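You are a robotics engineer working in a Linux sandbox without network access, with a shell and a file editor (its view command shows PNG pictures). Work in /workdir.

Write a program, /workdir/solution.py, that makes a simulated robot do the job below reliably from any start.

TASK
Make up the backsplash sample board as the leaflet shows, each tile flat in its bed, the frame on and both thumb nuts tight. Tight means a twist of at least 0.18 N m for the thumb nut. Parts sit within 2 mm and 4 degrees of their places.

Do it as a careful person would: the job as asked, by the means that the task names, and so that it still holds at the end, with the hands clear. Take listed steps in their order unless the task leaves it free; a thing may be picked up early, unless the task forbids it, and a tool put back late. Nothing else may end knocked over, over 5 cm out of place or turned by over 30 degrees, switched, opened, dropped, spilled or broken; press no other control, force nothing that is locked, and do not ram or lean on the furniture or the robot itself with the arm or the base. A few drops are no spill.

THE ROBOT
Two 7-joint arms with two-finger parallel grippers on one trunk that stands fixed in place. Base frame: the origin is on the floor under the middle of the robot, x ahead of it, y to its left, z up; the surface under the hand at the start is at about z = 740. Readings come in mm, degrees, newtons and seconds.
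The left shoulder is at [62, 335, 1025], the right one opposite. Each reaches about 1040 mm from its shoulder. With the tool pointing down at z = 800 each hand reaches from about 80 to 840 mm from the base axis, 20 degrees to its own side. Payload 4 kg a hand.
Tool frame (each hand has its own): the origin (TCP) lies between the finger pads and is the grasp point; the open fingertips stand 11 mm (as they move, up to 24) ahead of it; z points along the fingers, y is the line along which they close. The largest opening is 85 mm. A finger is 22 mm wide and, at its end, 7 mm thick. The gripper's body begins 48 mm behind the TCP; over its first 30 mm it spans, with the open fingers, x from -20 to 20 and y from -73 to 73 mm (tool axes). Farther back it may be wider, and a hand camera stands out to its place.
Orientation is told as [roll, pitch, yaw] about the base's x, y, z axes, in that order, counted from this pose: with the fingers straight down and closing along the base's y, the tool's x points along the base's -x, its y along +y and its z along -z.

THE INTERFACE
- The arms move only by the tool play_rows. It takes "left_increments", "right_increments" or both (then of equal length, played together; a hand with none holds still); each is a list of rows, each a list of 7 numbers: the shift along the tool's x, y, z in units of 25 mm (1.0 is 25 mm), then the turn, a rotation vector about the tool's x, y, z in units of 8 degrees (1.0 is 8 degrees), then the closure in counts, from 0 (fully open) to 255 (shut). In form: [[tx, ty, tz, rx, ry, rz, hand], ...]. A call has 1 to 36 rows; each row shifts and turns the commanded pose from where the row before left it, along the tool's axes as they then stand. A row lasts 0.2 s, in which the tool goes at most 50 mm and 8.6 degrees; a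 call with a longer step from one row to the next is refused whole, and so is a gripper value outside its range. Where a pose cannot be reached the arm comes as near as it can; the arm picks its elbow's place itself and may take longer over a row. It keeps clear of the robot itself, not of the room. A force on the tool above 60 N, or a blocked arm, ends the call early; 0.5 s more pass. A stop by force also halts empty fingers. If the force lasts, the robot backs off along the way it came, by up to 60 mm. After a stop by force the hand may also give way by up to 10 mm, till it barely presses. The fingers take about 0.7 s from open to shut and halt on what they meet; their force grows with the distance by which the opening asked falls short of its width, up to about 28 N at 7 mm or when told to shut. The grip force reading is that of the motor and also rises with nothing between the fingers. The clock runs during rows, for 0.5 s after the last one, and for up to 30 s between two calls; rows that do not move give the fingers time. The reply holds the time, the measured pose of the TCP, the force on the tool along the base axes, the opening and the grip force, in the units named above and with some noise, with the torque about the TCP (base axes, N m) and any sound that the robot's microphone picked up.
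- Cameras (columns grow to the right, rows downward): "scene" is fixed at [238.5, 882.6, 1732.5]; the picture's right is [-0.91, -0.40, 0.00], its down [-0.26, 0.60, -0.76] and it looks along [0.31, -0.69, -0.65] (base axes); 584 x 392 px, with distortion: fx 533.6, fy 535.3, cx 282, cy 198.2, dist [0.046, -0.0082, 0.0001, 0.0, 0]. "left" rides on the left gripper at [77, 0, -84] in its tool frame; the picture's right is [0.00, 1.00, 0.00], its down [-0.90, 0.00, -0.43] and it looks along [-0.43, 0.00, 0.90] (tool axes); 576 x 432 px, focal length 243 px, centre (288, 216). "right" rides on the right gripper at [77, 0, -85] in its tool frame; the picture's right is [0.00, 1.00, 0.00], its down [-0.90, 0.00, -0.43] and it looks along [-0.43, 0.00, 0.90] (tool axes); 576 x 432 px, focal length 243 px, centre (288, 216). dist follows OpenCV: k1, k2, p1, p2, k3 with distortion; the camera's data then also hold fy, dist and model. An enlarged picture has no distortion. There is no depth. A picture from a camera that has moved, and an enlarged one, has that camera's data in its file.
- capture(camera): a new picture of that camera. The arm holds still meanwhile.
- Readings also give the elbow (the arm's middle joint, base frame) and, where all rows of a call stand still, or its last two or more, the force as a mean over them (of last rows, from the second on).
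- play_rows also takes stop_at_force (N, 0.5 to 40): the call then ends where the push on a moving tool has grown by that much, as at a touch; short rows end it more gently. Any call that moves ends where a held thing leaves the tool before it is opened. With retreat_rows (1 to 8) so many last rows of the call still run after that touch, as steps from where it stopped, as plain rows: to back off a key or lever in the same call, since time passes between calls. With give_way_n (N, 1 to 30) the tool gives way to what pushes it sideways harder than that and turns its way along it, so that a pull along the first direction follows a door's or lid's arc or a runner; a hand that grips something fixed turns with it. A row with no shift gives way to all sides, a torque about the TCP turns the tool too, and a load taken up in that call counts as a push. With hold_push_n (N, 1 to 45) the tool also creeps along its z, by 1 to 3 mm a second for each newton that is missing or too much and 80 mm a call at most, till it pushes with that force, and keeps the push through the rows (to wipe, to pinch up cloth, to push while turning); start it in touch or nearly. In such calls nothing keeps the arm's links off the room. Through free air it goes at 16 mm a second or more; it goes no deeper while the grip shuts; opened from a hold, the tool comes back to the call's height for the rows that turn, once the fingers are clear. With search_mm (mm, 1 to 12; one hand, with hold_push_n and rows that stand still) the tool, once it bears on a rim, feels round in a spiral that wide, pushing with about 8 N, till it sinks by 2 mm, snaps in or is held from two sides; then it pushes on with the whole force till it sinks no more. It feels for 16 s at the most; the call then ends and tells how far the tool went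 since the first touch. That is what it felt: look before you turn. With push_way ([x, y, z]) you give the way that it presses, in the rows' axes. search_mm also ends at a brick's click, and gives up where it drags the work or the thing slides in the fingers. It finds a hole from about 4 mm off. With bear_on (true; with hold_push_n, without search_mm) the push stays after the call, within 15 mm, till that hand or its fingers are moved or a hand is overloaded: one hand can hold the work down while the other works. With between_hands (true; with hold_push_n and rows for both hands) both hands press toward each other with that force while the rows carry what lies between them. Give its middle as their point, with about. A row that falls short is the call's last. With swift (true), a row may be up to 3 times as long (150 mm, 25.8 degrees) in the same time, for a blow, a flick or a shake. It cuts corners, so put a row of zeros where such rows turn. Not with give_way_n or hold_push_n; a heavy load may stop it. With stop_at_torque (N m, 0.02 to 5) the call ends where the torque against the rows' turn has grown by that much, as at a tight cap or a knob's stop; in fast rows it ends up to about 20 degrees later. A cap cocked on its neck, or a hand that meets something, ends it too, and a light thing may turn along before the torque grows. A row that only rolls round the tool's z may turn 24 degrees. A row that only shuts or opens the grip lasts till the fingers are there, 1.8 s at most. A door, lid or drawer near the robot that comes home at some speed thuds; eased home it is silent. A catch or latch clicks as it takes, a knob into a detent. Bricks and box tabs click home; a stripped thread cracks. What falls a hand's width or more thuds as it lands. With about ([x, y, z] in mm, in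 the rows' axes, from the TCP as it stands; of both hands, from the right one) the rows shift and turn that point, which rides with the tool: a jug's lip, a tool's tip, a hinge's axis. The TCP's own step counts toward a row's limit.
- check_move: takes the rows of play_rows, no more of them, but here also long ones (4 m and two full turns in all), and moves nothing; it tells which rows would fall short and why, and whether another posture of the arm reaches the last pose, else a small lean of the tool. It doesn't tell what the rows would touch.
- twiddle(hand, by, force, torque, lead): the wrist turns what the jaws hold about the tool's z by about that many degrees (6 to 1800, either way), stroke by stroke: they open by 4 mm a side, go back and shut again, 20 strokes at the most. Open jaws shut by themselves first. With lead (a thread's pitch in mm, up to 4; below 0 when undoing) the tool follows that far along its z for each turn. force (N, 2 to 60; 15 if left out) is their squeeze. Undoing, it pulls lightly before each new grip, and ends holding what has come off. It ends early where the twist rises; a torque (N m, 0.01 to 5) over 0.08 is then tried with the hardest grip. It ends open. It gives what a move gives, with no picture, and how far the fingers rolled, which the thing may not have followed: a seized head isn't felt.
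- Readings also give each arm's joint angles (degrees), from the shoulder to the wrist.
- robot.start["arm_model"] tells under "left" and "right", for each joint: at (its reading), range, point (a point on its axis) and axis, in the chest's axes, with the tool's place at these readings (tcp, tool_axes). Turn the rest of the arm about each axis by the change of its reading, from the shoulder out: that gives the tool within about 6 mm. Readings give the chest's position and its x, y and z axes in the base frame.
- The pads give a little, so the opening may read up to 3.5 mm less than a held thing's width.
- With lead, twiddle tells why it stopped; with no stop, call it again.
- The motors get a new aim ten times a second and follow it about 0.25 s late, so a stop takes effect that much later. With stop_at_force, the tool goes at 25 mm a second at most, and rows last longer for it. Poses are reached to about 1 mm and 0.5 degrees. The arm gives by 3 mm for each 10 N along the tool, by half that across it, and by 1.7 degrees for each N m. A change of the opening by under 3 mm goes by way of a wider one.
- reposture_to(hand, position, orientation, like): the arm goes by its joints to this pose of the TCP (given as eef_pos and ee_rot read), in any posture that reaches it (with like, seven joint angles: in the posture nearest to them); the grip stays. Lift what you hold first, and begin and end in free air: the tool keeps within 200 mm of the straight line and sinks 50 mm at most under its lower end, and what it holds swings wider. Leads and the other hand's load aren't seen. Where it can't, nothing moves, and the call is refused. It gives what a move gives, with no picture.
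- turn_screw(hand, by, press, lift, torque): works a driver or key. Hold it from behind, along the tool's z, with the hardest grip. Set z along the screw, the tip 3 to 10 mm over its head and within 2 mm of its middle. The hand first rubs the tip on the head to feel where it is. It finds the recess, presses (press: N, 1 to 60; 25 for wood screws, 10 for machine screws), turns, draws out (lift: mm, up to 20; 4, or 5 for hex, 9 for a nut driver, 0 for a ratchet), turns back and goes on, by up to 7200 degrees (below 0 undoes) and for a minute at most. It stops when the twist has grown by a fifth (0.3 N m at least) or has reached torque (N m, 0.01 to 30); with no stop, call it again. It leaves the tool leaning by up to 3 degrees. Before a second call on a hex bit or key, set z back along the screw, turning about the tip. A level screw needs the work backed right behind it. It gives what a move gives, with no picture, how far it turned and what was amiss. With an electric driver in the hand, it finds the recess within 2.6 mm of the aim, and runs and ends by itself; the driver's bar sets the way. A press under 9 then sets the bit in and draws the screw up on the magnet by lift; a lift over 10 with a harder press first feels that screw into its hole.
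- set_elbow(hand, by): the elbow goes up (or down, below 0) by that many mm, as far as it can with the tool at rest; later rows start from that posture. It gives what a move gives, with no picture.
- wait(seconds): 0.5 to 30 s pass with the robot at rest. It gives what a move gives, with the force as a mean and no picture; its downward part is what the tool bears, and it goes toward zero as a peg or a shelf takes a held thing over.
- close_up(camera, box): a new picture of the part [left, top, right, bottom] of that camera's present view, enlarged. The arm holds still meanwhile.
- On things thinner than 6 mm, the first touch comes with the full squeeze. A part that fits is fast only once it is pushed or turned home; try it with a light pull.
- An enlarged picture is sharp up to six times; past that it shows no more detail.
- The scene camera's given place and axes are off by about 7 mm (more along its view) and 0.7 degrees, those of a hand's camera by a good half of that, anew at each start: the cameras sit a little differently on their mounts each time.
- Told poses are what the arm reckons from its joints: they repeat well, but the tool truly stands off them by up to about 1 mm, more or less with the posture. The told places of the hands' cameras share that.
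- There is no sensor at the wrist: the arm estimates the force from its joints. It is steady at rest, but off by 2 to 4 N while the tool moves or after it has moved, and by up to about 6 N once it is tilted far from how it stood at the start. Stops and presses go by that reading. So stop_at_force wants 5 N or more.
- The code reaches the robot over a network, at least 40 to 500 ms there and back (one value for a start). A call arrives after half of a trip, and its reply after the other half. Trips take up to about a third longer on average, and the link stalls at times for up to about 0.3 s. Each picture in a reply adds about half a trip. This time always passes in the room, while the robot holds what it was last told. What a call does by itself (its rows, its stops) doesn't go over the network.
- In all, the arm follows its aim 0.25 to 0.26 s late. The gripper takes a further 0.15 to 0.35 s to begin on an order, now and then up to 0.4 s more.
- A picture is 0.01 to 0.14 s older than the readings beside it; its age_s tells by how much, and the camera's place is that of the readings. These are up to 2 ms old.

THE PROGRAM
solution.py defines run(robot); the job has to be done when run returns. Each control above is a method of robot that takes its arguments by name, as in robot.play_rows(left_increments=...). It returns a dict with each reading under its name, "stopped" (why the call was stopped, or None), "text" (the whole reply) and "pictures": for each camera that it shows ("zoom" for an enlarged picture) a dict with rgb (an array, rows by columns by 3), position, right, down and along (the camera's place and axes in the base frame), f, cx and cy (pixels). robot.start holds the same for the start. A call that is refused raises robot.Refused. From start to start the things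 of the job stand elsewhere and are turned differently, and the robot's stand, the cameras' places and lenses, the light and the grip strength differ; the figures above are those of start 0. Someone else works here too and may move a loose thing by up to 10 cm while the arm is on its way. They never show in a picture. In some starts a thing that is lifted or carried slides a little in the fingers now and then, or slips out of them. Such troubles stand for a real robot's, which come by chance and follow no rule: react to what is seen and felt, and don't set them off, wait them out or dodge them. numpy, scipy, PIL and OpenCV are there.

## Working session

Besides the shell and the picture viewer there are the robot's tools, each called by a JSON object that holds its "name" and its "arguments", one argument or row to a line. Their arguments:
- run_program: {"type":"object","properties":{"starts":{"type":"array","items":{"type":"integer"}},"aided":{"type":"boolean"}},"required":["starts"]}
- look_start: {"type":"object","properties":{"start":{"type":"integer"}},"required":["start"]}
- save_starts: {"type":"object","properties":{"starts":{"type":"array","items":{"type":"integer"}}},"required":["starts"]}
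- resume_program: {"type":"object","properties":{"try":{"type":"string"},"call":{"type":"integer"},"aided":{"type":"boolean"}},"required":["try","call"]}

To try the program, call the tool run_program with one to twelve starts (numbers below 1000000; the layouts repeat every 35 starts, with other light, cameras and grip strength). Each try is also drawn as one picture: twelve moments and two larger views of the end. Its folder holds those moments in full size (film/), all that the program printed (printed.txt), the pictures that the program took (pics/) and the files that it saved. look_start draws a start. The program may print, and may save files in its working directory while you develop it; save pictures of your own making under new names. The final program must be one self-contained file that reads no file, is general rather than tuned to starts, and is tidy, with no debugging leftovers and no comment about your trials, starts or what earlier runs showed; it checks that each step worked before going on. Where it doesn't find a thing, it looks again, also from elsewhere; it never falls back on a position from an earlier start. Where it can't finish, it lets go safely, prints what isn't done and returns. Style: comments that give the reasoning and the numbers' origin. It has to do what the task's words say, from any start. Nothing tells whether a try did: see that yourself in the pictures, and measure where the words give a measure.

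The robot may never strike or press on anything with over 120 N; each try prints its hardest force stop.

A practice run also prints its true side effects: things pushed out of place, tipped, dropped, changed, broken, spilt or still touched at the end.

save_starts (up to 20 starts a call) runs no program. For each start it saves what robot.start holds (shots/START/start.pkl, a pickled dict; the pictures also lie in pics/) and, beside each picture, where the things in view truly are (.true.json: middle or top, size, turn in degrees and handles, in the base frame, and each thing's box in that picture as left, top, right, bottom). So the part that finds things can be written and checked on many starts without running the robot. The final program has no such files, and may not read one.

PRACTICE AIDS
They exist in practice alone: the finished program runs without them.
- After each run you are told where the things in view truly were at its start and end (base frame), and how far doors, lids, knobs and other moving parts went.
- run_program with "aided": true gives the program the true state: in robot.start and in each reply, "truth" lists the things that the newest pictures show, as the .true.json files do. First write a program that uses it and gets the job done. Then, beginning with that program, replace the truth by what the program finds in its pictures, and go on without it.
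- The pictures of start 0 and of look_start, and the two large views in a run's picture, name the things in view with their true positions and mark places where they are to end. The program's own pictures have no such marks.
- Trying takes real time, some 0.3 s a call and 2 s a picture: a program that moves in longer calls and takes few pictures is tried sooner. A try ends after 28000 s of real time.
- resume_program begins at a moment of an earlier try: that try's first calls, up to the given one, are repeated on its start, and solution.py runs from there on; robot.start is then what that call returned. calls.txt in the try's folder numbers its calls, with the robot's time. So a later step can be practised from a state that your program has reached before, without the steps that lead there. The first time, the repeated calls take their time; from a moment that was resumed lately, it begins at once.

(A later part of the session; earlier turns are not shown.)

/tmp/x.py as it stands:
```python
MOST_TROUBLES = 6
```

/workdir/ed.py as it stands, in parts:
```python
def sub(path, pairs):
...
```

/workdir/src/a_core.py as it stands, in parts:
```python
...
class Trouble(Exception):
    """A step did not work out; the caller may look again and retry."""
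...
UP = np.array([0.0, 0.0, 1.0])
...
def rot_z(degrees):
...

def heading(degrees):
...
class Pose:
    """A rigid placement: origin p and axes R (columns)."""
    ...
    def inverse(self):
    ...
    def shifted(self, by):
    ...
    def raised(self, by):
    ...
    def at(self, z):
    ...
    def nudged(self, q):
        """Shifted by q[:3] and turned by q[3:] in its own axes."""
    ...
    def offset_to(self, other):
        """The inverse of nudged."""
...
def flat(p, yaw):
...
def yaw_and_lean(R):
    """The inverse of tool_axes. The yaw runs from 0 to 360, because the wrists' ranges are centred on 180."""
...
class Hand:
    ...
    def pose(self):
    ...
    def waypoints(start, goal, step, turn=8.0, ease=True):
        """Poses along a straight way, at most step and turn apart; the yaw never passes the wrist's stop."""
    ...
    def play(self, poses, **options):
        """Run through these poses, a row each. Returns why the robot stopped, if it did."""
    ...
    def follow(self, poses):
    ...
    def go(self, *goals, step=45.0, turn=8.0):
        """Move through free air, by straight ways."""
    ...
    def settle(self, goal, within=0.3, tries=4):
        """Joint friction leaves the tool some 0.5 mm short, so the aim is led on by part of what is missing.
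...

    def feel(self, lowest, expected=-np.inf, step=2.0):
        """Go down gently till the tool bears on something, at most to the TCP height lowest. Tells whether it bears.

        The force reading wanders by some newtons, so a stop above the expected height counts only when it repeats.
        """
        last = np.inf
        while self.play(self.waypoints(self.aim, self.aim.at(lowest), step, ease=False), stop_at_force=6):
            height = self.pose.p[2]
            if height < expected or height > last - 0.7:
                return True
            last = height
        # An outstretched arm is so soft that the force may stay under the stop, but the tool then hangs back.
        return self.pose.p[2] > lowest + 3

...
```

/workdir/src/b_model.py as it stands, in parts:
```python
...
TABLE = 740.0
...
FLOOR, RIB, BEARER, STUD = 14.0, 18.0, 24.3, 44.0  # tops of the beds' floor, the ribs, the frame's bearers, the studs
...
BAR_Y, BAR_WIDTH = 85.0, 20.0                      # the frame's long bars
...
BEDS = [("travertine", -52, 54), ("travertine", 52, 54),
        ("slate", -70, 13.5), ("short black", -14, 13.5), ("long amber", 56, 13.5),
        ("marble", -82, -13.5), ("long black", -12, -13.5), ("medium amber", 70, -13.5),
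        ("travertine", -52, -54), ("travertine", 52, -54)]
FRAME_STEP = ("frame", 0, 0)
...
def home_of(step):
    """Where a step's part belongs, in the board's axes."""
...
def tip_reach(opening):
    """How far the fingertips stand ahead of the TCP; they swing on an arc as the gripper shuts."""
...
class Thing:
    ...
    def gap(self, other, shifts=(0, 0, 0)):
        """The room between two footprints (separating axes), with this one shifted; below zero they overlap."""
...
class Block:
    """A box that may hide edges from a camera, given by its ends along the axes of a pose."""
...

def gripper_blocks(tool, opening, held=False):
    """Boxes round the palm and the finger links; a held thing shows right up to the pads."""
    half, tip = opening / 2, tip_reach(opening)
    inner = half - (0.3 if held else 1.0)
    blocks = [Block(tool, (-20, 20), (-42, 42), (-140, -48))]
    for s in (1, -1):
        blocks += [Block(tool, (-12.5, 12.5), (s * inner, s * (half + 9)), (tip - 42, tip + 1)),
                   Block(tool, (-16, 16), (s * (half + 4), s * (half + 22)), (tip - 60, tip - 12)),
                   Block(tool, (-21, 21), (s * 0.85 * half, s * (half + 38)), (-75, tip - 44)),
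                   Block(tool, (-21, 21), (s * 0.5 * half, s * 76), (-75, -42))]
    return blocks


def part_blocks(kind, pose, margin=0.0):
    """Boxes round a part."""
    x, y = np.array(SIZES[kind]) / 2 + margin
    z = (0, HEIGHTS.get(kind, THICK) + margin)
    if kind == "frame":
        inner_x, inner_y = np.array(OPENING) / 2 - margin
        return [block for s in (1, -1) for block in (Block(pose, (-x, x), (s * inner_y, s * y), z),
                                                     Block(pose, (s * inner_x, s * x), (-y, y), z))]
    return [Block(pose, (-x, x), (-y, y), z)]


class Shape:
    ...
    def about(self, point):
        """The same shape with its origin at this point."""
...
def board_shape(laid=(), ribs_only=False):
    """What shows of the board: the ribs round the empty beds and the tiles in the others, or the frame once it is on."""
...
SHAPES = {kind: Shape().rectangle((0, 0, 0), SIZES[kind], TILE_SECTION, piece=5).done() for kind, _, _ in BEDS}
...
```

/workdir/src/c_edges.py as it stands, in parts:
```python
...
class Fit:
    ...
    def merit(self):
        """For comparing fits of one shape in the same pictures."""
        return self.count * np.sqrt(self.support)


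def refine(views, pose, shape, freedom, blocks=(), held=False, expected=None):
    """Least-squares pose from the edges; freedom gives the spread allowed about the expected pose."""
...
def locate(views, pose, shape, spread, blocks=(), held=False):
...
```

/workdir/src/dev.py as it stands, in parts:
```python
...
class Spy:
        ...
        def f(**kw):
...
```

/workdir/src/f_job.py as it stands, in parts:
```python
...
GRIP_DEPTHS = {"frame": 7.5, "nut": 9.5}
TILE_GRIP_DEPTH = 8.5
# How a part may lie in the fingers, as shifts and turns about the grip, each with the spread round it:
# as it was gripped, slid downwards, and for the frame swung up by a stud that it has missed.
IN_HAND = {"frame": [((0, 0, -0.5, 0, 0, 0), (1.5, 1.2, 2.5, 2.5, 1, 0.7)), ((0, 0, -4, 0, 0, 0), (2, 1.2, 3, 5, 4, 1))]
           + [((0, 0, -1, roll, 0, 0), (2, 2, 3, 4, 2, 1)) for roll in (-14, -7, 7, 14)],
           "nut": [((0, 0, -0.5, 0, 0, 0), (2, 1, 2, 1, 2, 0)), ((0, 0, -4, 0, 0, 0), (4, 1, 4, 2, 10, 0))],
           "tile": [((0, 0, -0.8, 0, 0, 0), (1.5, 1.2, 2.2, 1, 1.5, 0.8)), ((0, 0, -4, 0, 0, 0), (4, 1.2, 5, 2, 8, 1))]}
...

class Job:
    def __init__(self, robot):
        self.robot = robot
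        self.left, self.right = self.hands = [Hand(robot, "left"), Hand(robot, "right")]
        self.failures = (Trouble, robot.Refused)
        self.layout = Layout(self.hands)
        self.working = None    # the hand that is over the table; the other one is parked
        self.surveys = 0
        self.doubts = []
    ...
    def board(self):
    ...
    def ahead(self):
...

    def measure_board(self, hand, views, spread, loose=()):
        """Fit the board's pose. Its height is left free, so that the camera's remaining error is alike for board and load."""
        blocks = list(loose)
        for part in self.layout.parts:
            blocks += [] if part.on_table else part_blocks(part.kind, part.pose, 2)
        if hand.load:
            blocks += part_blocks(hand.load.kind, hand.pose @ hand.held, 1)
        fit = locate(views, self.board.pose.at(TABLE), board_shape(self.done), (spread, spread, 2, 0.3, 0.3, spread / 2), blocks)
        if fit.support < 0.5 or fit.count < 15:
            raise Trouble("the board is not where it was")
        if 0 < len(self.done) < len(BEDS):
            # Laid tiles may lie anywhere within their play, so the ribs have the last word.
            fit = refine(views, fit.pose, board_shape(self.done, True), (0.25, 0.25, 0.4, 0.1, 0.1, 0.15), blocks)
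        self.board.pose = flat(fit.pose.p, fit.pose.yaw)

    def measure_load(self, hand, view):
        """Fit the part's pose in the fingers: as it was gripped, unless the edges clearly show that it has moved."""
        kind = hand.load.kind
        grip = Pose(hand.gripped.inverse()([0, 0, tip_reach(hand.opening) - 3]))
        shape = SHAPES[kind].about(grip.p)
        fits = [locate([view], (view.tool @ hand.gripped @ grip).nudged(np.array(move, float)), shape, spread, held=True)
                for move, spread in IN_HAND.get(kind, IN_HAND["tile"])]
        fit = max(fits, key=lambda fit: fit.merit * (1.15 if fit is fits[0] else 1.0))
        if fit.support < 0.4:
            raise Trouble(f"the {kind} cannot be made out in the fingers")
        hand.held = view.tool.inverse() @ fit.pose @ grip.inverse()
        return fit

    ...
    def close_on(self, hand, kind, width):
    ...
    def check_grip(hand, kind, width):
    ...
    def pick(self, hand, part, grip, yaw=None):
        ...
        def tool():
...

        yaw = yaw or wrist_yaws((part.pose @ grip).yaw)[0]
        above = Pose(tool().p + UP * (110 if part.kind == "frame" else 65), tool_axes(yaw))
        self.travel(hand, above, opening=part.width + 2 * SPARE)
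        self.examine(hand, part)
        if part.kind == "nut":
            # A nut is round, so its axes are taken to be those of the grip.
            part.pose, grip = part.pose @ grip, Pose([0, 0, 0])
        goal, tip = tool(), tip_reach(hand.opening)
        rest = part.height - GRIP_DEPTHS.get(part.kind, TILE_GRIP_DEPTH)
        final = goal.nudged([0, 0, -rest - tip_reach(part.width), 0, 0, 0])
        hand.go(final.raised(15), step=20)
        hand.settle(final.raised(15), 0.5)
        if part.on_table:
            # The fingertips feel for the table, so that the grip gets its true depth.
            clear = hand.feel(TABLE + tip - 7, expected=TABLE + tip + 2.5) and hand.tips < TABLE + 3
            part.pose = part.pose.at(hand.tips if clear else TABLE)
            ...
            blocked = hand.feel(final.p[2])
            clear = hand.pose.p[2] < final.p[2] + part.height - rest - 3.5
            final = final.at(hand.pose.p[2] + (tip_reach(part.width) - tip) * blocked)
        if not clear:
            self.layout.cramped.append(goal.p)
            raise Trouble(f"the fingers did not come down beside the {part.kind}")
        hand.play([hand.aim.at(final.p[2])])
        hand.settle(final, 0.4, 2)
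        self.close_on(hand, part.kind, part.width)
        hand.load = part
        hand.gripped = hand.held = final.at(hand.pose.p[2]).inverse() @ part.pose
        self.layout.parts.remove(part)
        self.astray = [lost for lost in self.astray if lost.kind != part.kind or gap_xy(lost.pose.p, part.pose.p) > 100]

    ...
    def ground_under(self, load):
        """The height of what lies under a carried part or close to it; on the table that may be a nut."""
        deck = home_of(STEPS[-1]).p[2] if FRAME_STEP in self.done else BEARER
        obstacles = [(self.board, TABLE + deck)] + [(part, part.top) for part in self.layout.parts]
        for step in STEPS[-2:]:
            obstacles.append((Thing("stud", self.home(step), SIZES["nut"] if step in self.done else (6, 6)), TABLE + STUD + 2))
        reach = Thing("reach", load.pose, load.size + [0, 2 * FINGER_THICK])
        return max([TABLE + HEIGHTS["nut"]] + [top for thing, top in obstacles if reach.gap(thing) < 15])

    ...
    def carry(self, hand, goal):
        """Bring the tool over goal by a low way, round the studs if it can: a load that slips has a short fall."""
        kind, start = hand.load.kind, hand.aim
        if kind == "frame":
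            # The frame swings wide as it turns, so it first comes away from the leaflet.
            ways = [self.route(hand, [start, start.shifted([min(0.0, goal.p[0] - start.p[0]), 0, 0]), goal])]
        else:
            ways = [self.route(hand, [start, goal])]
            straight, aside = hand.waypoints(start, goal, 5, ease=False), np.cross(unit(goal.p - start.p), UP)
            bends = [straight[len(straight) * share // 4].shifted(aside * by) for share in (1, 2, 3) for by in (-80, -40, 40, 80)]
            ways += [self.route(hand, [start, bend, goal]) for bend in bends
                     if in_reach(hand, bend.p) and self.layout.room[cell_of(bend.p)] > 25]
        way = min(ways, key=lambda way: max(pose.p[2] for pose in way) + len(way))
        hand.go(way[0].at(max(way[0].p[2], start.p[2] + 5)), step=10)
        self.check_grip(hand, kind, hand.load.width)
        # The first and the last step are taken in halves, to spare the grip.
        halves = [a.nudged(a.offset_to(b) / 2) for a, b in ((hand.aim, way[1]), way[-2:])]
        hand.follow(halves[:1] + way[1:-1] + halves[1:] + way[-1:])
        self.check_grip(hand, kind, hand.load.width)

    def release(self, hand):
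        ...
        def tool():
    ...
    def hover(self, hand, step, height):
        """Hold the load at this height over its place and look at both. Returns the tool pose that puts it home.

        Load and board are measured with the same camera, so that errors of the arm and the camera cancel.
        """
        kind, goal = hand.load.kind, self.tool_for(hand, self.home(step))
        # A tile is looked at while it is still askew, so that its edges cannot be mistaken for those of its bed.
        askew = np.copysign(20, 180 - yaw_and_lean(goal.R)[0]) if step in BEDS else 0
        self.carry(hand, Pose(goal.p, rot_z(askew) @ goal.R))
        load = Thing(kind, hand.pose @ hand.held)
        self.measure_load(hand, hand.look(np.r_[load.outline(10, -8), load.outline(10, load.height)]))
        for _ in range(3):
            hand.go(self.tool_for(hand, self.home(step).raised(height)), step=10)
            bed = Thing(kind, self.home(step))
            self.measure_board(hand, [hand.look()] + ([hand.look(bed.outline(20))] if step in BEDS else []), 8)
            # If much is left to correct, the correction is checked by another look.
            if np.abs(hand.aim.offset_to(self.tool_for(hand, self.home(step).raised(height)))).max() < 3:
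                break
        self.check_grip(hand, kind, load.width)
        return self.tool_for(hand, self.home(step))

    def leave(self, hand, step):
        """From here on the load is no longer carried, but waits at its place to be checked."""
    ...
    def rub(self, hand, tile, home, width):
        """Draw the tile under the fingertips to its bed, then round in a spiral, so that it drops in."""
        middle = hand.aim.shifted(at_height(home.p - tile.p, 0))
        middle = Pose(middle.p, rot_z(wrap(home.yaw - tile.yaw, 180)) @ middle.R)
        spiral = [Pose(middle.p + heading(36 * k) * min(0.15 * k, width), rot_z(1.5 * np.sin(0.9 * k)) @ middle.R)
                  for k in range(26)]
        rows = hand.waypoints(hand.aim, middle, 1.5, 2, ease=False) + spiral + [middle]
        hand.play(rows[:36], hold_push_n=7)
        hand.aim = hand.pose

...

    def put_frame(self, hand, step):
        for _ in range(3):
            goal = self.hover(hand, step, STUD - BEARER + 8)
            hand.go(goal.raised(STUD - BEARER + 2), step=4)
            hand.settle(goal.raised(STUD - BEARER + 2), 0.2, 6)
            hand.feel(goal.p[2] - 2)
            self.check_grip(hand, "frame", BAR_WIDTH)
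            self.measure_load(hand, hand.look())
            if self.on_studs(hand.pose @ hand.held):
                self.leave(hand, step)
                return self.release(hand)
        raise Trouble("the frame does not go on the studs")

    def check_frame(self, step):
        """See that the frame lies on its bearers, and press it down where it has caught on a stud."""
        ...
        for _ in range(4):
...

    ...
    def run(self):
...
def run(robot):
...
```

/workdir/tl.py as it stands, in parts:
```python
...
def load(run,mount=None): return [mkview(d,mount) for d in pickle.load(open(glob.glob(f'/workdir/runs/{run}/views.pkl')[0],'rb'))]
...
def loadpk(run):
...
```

View /workdir/pics/s.png

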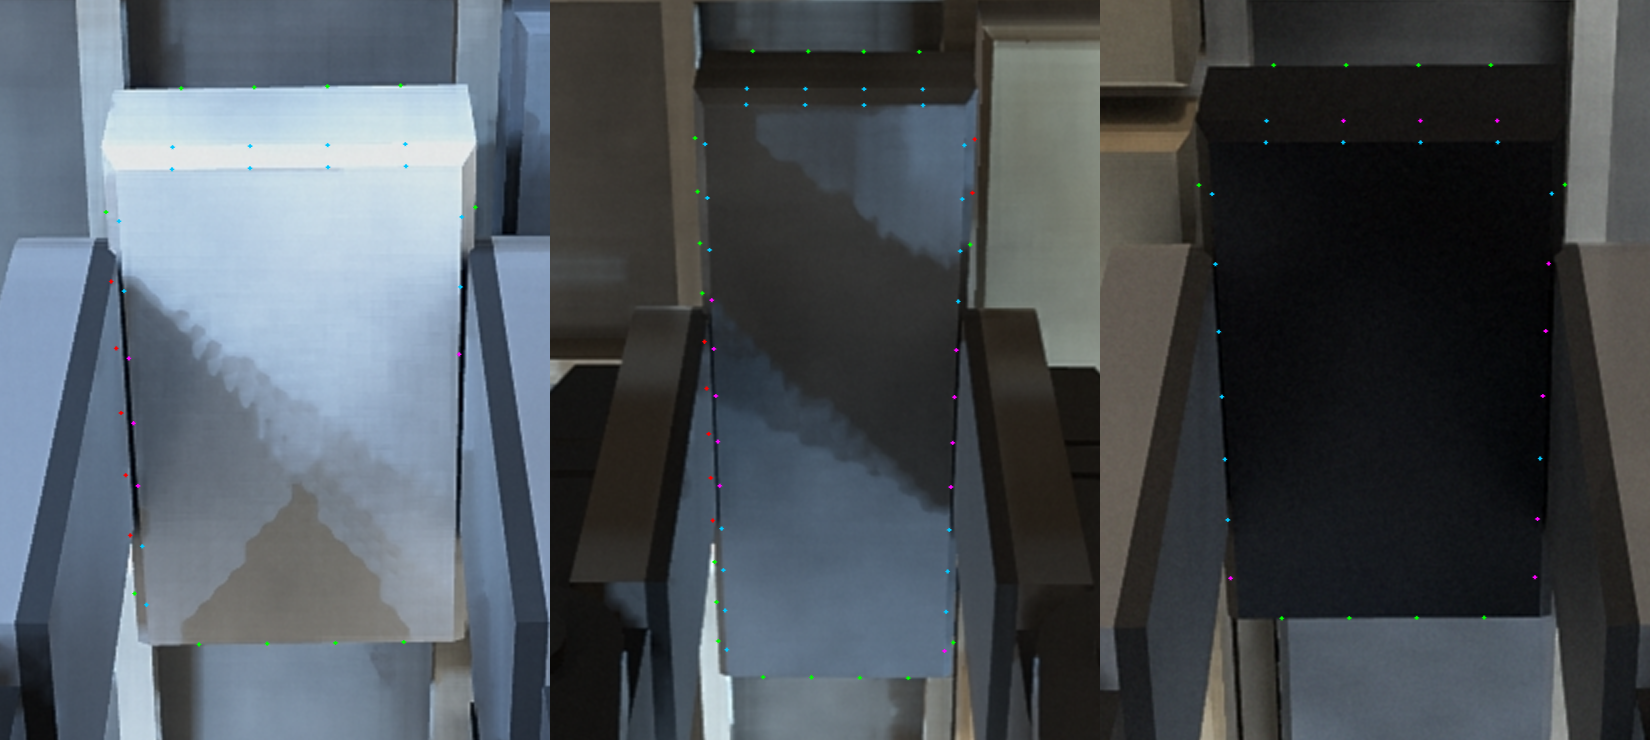

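```bash
cd /workdir && cat > /tmp/e3.py <<'E'
import sys; sys.path.insert(0,'/workdir')
from ed import sub
sub('src/b_model.py',[
(("def gripper_blocks(","def part_blocks("),'''def gripper_blocks(tool, opening, held=False):
    """Boxes round the palm and the finger links, as the hand cameras see them."""
    half, tip = opening / 2, tip_reach(opening)
    blocks = [Block(tool, (-20, 20), (-42, 42), (-140, -48))]
    for s in (1, -1):
        blocks += [Block(tool, (-12.5, 12.5), (s * (half + (0.6 if held else -1)), s * (half + 9)), (tip - 42, tip + 1)),
                   Block(tool, (-16, 16), (s * (half + 4), s * (half + 22)), (tip - 60, tip - 12)),
                   Block(tool, (-21, 21), (s * 0.85 * half, s * (half + 38)), (-75, tip - 44)),
                   Block(tool, (-21, 21), (s * 0.5 * half, s * 76), (-75, -42))]
        if held:
            # A held thing shows right up to the pads, except where it sinks into them.
            blocks.append(Block(tool, (-11, 11), (s * (half - 2), s * (half + 9)), (tip - 11, tip + 10)))
    return blocks


'''),
])
sub('src/c_edges.py',[("return self.count * np.sqrt(self.support)","return self.count * self.support ** 2")])
sub('src/f_job.py',[
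("# as it was gripped, slid downwards, and for the frame swung up by a stud that it has missed.","# as it was gripped, and slid downwards."),
("""(2, 1.2, 3, 5, 4, 1))]
           + [((0, 0, -1, roll, 0, 0), (2, 2, 3, 4, 2, 1)) for roll in (-14, -7, 7, 14)],""","""(2, 1.2, 3, 4, 3, 1))],"""),
(("    def measure_board(","    def measure_load("),'''    def measure_board(self, hand, views, spread, loose=()):
        """Fit the board's pose. While ribs show, height and tilt are left free, to take up the camera's last error."""
        blocks = list(loose)
        for part in self.layout.parts:
            blocks += [] if part.on_table else part_blocks(part.kind, part.pose, 2)
        if hand.load:
            blocks += part_blocks(hand.load.kind, hand.pose @ hand.held, 1)
        step = self.ahead[0]
        spreads = (spread, spread, 0 if step == FRAME_STEP else 2, 0.3, 0.3, spread / 2)
        fit = locate(views, self.board.pose.at(TABLE - 0.3), board_shape(self.done), spreads, blocks)
        if fit.support < 0.45 or fit.count < 15:
            raise Trouble("the board is not where it was")
        if self.done and step in BEDS:
            # Laid tiles may lie anywhere within their play, so the ribs have the last word.
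            fit = refine(views, fit.pose, board_shape(self.done, True), (0.25, 0.25, 0.4, 0.1, 0.1, 0.15), blocks)
        place = fit.pose @ home_of(step)
        self.board.pose = flat(place.p, place.yaw) @ home_of(step).inverse()

'''),
("""        # A tile is looked at while it is still askew, so that its edges cannot be mistaken for those of its bed.
        askew = np.copysign(20, 180 - yaw_and_lean(goal.R)[0]) if step in BEDS else 0
        self.carry(hand, Pose(goal.p, rot_z(askew) @ goal.R))
""","""        # The load is looked at while it is still out of line, so that its edges cannot be mistaken for the board's.
        if kind == "frame":
            self.carry(hand, goal.nudged([-30, 0, 0, 0, 0, 0]))
        else:
            self.carry(hand, Pose(goal.p, rot_z(np.copysign(20, 180 - yaw_and_lean(goal.R)[0])) @ goal.R))
"""),
(("    def put_frame(","    def check_frame("),'''    def put_frame(self, hand, step):
        tips = STUD - BEARER
        goal = self.hover(hand, step, tips + 8)
        hand.go(goal.raised(tips + 2), step=4)
        hand.settle(goal.raised(tips + 2), 0.2, 6)
        # With the frame resting lightly on the studs' pointed ends, a small spiral lets each hole find its stud.
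        low = hand.aim.raised(-6)
        hand.follow(hand.waypoints(hand.aim, low, 2, ease=False) + spiral(low, 2.5, 0.8))
        hand.feel(goal.p[2] - 2)
        self.check_grip(hand, "frame", BAR_WIDTH)
        self.leave(hand, step)
        self.release(hand)

'''),
("""        spiral = [Pose(middle.p + heading(36 * k) * min(0.15 * k, width), rot_z(1.5 * np.sin(0.9 * k)) @ middle.R)
                  for k in range(26)]
        rows = hand.waypoints(hand.aim, middle, 1.5, 2, ease=False) + spiral + [middle]
        hand.play(rows[:36], hold_push_n=7)
""","""        rows = hand.waypoints(hand.aim, middle, 1.5, 2, ease=False) + spiral(middle, width, 1.5)
        hand.play(rows[:36], hold_push_n=7)
"""),
("""class Job:""","""def spiral(middle, width, rocking):
    \"\"\"Level tool poses that circle out to this width and return, rocking by so many degrees.\"\"\"
    return [Pose(middle.p + heading(36 * k) * min(0.15 * k, width), rot_z(rocking * np.sin(0.9 * k)) @ middle.R)
            for k in range(26)] + [middle]


class Job:"""),
])
E
python3 /tmp/e3.py && ./build.sh && cat > t15.py <<'E'
from tl import *
from multiprocessing import Pool
def job(run):
    V=loadpk(run);out=[];prev=None
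    for v in V:
        d=v.d
        first = d['load'] and (v.f>260 or d['load']=='frame') and not (prev and prev.d['load']==d['load'] and prev.tag==v.tag and (prev.f>260 or d['load']=='frame' or V[v.n-2].d['load']==d['load']))
        prev=v
        if not first: continue
        k=d['load'];nom=Pose(*(d.get('gripped') or d['held']))
        grip=Pose(nom.inverse()([0,0,tip_reach(v.opening)-3]));shape=SHAPES[k].about(grip.p)
        fits=[locate([v],(v.tool@nom@grip).nudged(np.array(m,float)),shape,s,held=True) for m,s in IN_HAND.get(k,IN_HAND['tile'])]
        if fits[0].support<.9 or fits[1].merit>1.1*fits[0].merit:
          out.append(f'{run[4:]} v{v.n} {k[:8]:8s} '+' | '.join(f'{np.round((v.tool@nom@grip).offset_to(f.pose),1)} s{f.support:.2f} n{f.count}' for i,f in enumerate(fits)))
    return out
if __name__=='__main__':
  with Pool(2) as p:
    for o in p.map(job,['014_start0','014_start8']+[f'015_start{s}' for s in (2,8,15,20,21,26)]): print('\n'.join(o))
E
python3 t15.py | sed 's/  */ /g'
```

```text
start8 v27 traverti [ 0.3 -0.4 -1.6 0.1 -0.4 0. ] s0.74 n60 | [ 0. -0.7 -2.5 -0.4 0.1 0. ] s0.95 n61

start8 v20 traverti [ 0.2 -0.3 -1.6 -0. -0.1 0.1] s0.84 n61 | [ 0.2 -0.3 -1.6 -0.1 -0.1 0.1] s0.79 n59
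start8 v25 traverti [-0.5 -0.3 -1.8 0.2 0. -0. ] s0.88 n66 | [-0.5 -0.3 -1.8 0.2 0. -0. ] s0.88 n65
start8 v93 traverti [ 1.4 -0.3 -1.4 -0.1 -0. 0.2] s0.88 n55 | [ 1.4 -0.3 -1.4 -0.2 -0. 0.2] s0.88 n55
start8 v103 traverti [ 0.7 0. -0.5 -0.2 -1. 0.4] s0.88 n57 | [ 0.7 0. -0.5 -0.2 -1. 0.4] s0.88 n57
start8 v131 traverti [-0.6 0.5 0.4 0.3 0.7 0.3] s0.89 n57 | [-0.6 0.5 0.4 0.3 0.7 0.3] s0.89 n57
start15 v23 traverti [-0.1 0. -0.1 0. 0. -0. ] s0.86 n64 | [-0.1 0. -0.1 0. 0. -0. ] s0.86 n64
start15 v80 traverti [-0.5 0.2 -0.3 -0.1 0. -0. ] s0.88 n60 | [-0.5 0.1 -0.3 0. 0. -0. ] s0.88 n60
start20 v46 slate [ 0.4 -0.4 -1.7 -0.1 -0.1 -0.2] s0.89 n33 | [ 0.4 -0.4 -1.7 -0.2 -0.1 -0.2] s0.89 n33
start20 v130 traverti [ 0. -0.7 -0.1 -0.4 0.4 0.2] s0.89 n63 | [-3.1 -0. 2.6 -0.3 -1.1 0.6] s0.89 n46
start21 v24 traverti [-0.6 -0.2 1.3 -0.8 -0.4 -0.1] s0.82 n61 | [-0.6 -0.2 1.3 -1. -0.4 -0.1] s0.82 n61
start21 v90 marble [-2.4 -0.3 -1.8 0.6 -0.9 0.5] s1.00 n10 | [-0.9 0.2 1.2 0.9 -4.4 0.4] s1.00 n20
start26 v26 traverti [ 0.4 -0.8 -0.5 -0.1 -0. 0.1] s0.88 n63 | [ 0.4 -0.8 -0.5 -0.1 -0. 0.1] s0.88 n63
start26 v31 slate [ 0.4 -0.7 -0.8 0.1 0.3 0.2] s0.89 n33 | [ 0.4 -0.7 -0.9 0.1 0.4 0.2] s0.94 n34
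start26 v82 traverti [-0.2 0.4 0.5 -0.5 0.7 -0.1] s0.91 n69 | [-0.3 0.6 0.9 -0.7 1.1 -0.2] s0.98 n68
```

```bash
cd /workdir && cat > /tmp/e4.py <<'E'
import sys; sys.path.insert(0,'/workdir')
from ed import sub
sub('src/a_core.py',[
("def feel(self, lowest, expected=-np.inf, step=2.0):","def feel(self, lowest, expected=-np.inf, step=2.0, along=UP):"),
("""        last = np.inf
        while self.play(self.waypoints(self.aim, self.aim.at(lowest), step, ease=False), stop_at_force=6):
""","""        last, end = np.inf, self.aim.shifted(along * (lowest - self.aim.p[2]) / along[2])
        while self.play(self.waypoints(self.aim, end, step, ease=False), stop_at_force=6):
"""),
])
sub('src/f_job.py',[
(("        goal, tip = tool(), tip_reach(hand.opening)","        self.close_on(hand, part.kind"),'''        goal, tip, normal = tool(), tip_reach(hand.opening), part.pose.R[:, 2]
        depth = GRIP_DEPTHS.get(part.kind, TILE_GRIP_DEPTH)
        final = goal.shifted(normal * (part.height - depth + tip_reach(part.width)))
        hand.go(final.shifted(15 * normal), step=20)
        hand.settle(final.shifted(15 * normal), 0.5)
        if part.on_table:
            # The fingertips feel for the table, so that the grip gets its true depth.
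            clear = hand.feel(TABLE + tip - 7, expected=TABLE + tip + 2.5) and hand.tips < TABLE + 3
            part.pose = part.pose.at(hand.tips if clear else TABLE)
            final = final.raised(part.pose.p[2] - TABLE)
        else:
            # What the part has dropped on may stop the fingers early; a grip 3 mm deep is the least that holds.
            hand.feel(final.p[2], along=normal)
            short = (hand.pose.p - final.p) @ normal
            clear, final = short < depth - 3, final.shifted((short + 0.3) * normal)
        if not clear:
            self.layout.cramped.append(goal.p)
            raise Trouble(f"the fingers did not come down beside the {part.kind}")
        hand.play([hand.aim.shifted(normal * ((final.p - hand.aim.p) @ normal))])
        hand.settle(final, 0.4, 2)
'''),
("way = min(ways, key=lambda way: max(pose.p[2] for pose in way) + len(way))","way = min(ways, key=lambda way: sum((pose @ hand.held).p[2] - TABLE for pose in way))"),
("if reach.gap(thing) < 15])","if reach.gap(thing) < 10])"),
])
E
python3 /tmp/e4.py && echo "MOST_TROUBLES = 9" > /tmp/x.py && ./build.sh /tmp/x.py && sed -n 1,60p t9.py | head -70
```

```text
from tl import *
import lay
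class FakeHand:
    def __init__(s,n): s.name=n;s.side=1 if n=='left' else -1;s.shoulder=np.array([62,335*s.side,1025.]);s.load=None
def kind_of(t,seen):
    n=t['name'];l=t['size'][0]
    if 'trav' in n: return 'travertine'
    for k in('frame','nut','board','slate','marble'):
        if k in n: return k
    if 'glass' in n: return {40:'short black',64:'medium amber'}.get(l) or ('long amber' if 'long amber' not in seen else 'long black')
class Mock(Job):
    def __init__(s,T,rng):
        s.left,s.right=s.hands=[FakeHand('left'),FakeHand('right')];s.layout=Layout(s.hands);s.done=[];s.set_down=None;s.astray=[];s.doubts=[];s.acts=[];s.moved=np.zeros(3)
        ks=[];s.rng=rng
        for t in T:
            k=kind_of(t,ks);ks.append(k)
            if k=='board': s.layout.board=Thing(k,tp(t))
            elif k: s.layout.parts.append(Thing(k,tp(t).shifted(np.r_[rng.normal(0,1.2,2),0])))
        if int(sys.argv[1])>=1000:
            old=list(s.layout.parts); ys=[p.pose.p[1] for p in old if p.kind not in('frame','nut')]; xs=min(p.outline()[:,0].min() for p in old+[s.board])
            sh=np.r_[0,rng.uniform(-40,40),0]
            for p in old+[s.board]: p.pose=p.pose.shifted(sh)
            new=[p for p in old if p.kind in('frame','nut')]
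            for p in old:
                if p in new: continue
                for _ in range(3000):
                    p.pose=flat([rng.triangular(520,560,950),rng.uniform(min(ys)-30,s.board.pose.p[1]+50)+sh[1],740],rng.uniform(0,180))
                    if p.outline()[:,0].min()>max(xs,510) and all(p.gap(q)>18 for q in new+[s.board]) and not(p.pose.p[0]>800 and abs(p.pose.p[1]-s.board.pose.p[1])<230): break
                new.append(p)
        need=[st[0] for st in STEPS]
        for p in s.layout.parts: need.remove(p.kind)
        s.missing=need
        pts=np.concatenate([t.outline(-12) for t in s.layout.parts+[s.board]])
        X,Y=(CORNER+CELL*np.stack(np.indices(CELLS),-1)).transpose(2,0,1)
        front=546 if pts[:,0].min()>545 else 496
        s.layout.add_table((X>front)&(Y>pts[:,1].min())&(Y<pts[:,1].max())&~((X>s.board.outline()[:,0].max()+25)&(X>815)&(abs(Y-s.board.pose.p[1])<200)))
    def pick(s,h,p,g,yaw=None): assert in_reach(h,p.pose(g.p),-1); s.layout.parts.remove(p); s.acts.append(h.name[0].upper()+(f'[{g.p[0]:.0f}]' if g.p[0] else ''))
    def transfer(s,hand,part,place): s.acts.append('e' if s.ctx!='h' else 'h'); part.pose=place.shifted(np.r_[s.rng.normal(0,1,2),0])
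    def hand_over(s,part,hands): s.ctx='h'; Job.hand_over(s,part,hands)
    def slide(s,hand,part,sh): s.acts.append(f'd({part.kind[:2]}{np.linalg.norm(sh):.0f})'); part.pose=flat(part.pose.p+sh+np.r_[s.rng.normal(0,1.5,2),0],part.pose.yaw+s.rng.normal(0,1 if part.kind=='frame' else 4))
    def clear_away(s,b,kc,depth=0):
        if sys.argv[2:]: print(depth,[(p.kind,p.pose.p[:2].round(),len(s.layout.able(p))) for p in b],[(z.kind,z.pose.p[:2].round()) for z in kc[-1:]])
        s.ctx='e'; Job.clear_away(s,b,kc,depth)
    def pull_board(s,sh): s.acts.append(f'B{sh[:2].astype(int).tolist()}'); s.board.pose=flat(s.board.pose.p+sh+np.r_[s.rng.normal(0,2,2),0],s.board.pose.yaw+s.rng.normal(0,2)); s.moved+=sh; s.acts.append(f'o{-5-s.layout.edge_room(s.board,(0,0,0)):.0f} ')
    lay_tile=put_frame=put_nut=lambda s,h,st:setattr(s,'set_down',Thing(st[0],s.home(st)))
    check_tile=check_frame=check_nut=lambda s,st:None
for n in (map(int,sys.argv[2:]) if sys.argv[2:] else range(35)):
    t0=time.time();m=Mock(lay.things(n),np.random.default_rng(n+int(sys.argv[1])))
    try:
        for i in range(100):
            ahead=[st for st in STEPS if st not in m.done]
            if not ahead: break
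            if ahead[0][0] in m.missing and not [p for p in m.layout.parts if p.kind==ahead[0][0]] and not m.set_down: m.done.append(ahead[0]);m.acts.append('-');continue
            m.advance(ahead[0])
        else: m.acts.append('LOOP')
    except Trouble as t: m.acts.append(f'TROUBLE {t}')
    print(n,''.join(m.acts),round(np.linalg.norm(m.moved)),f'{time.time()-t0:.1f}s')
```

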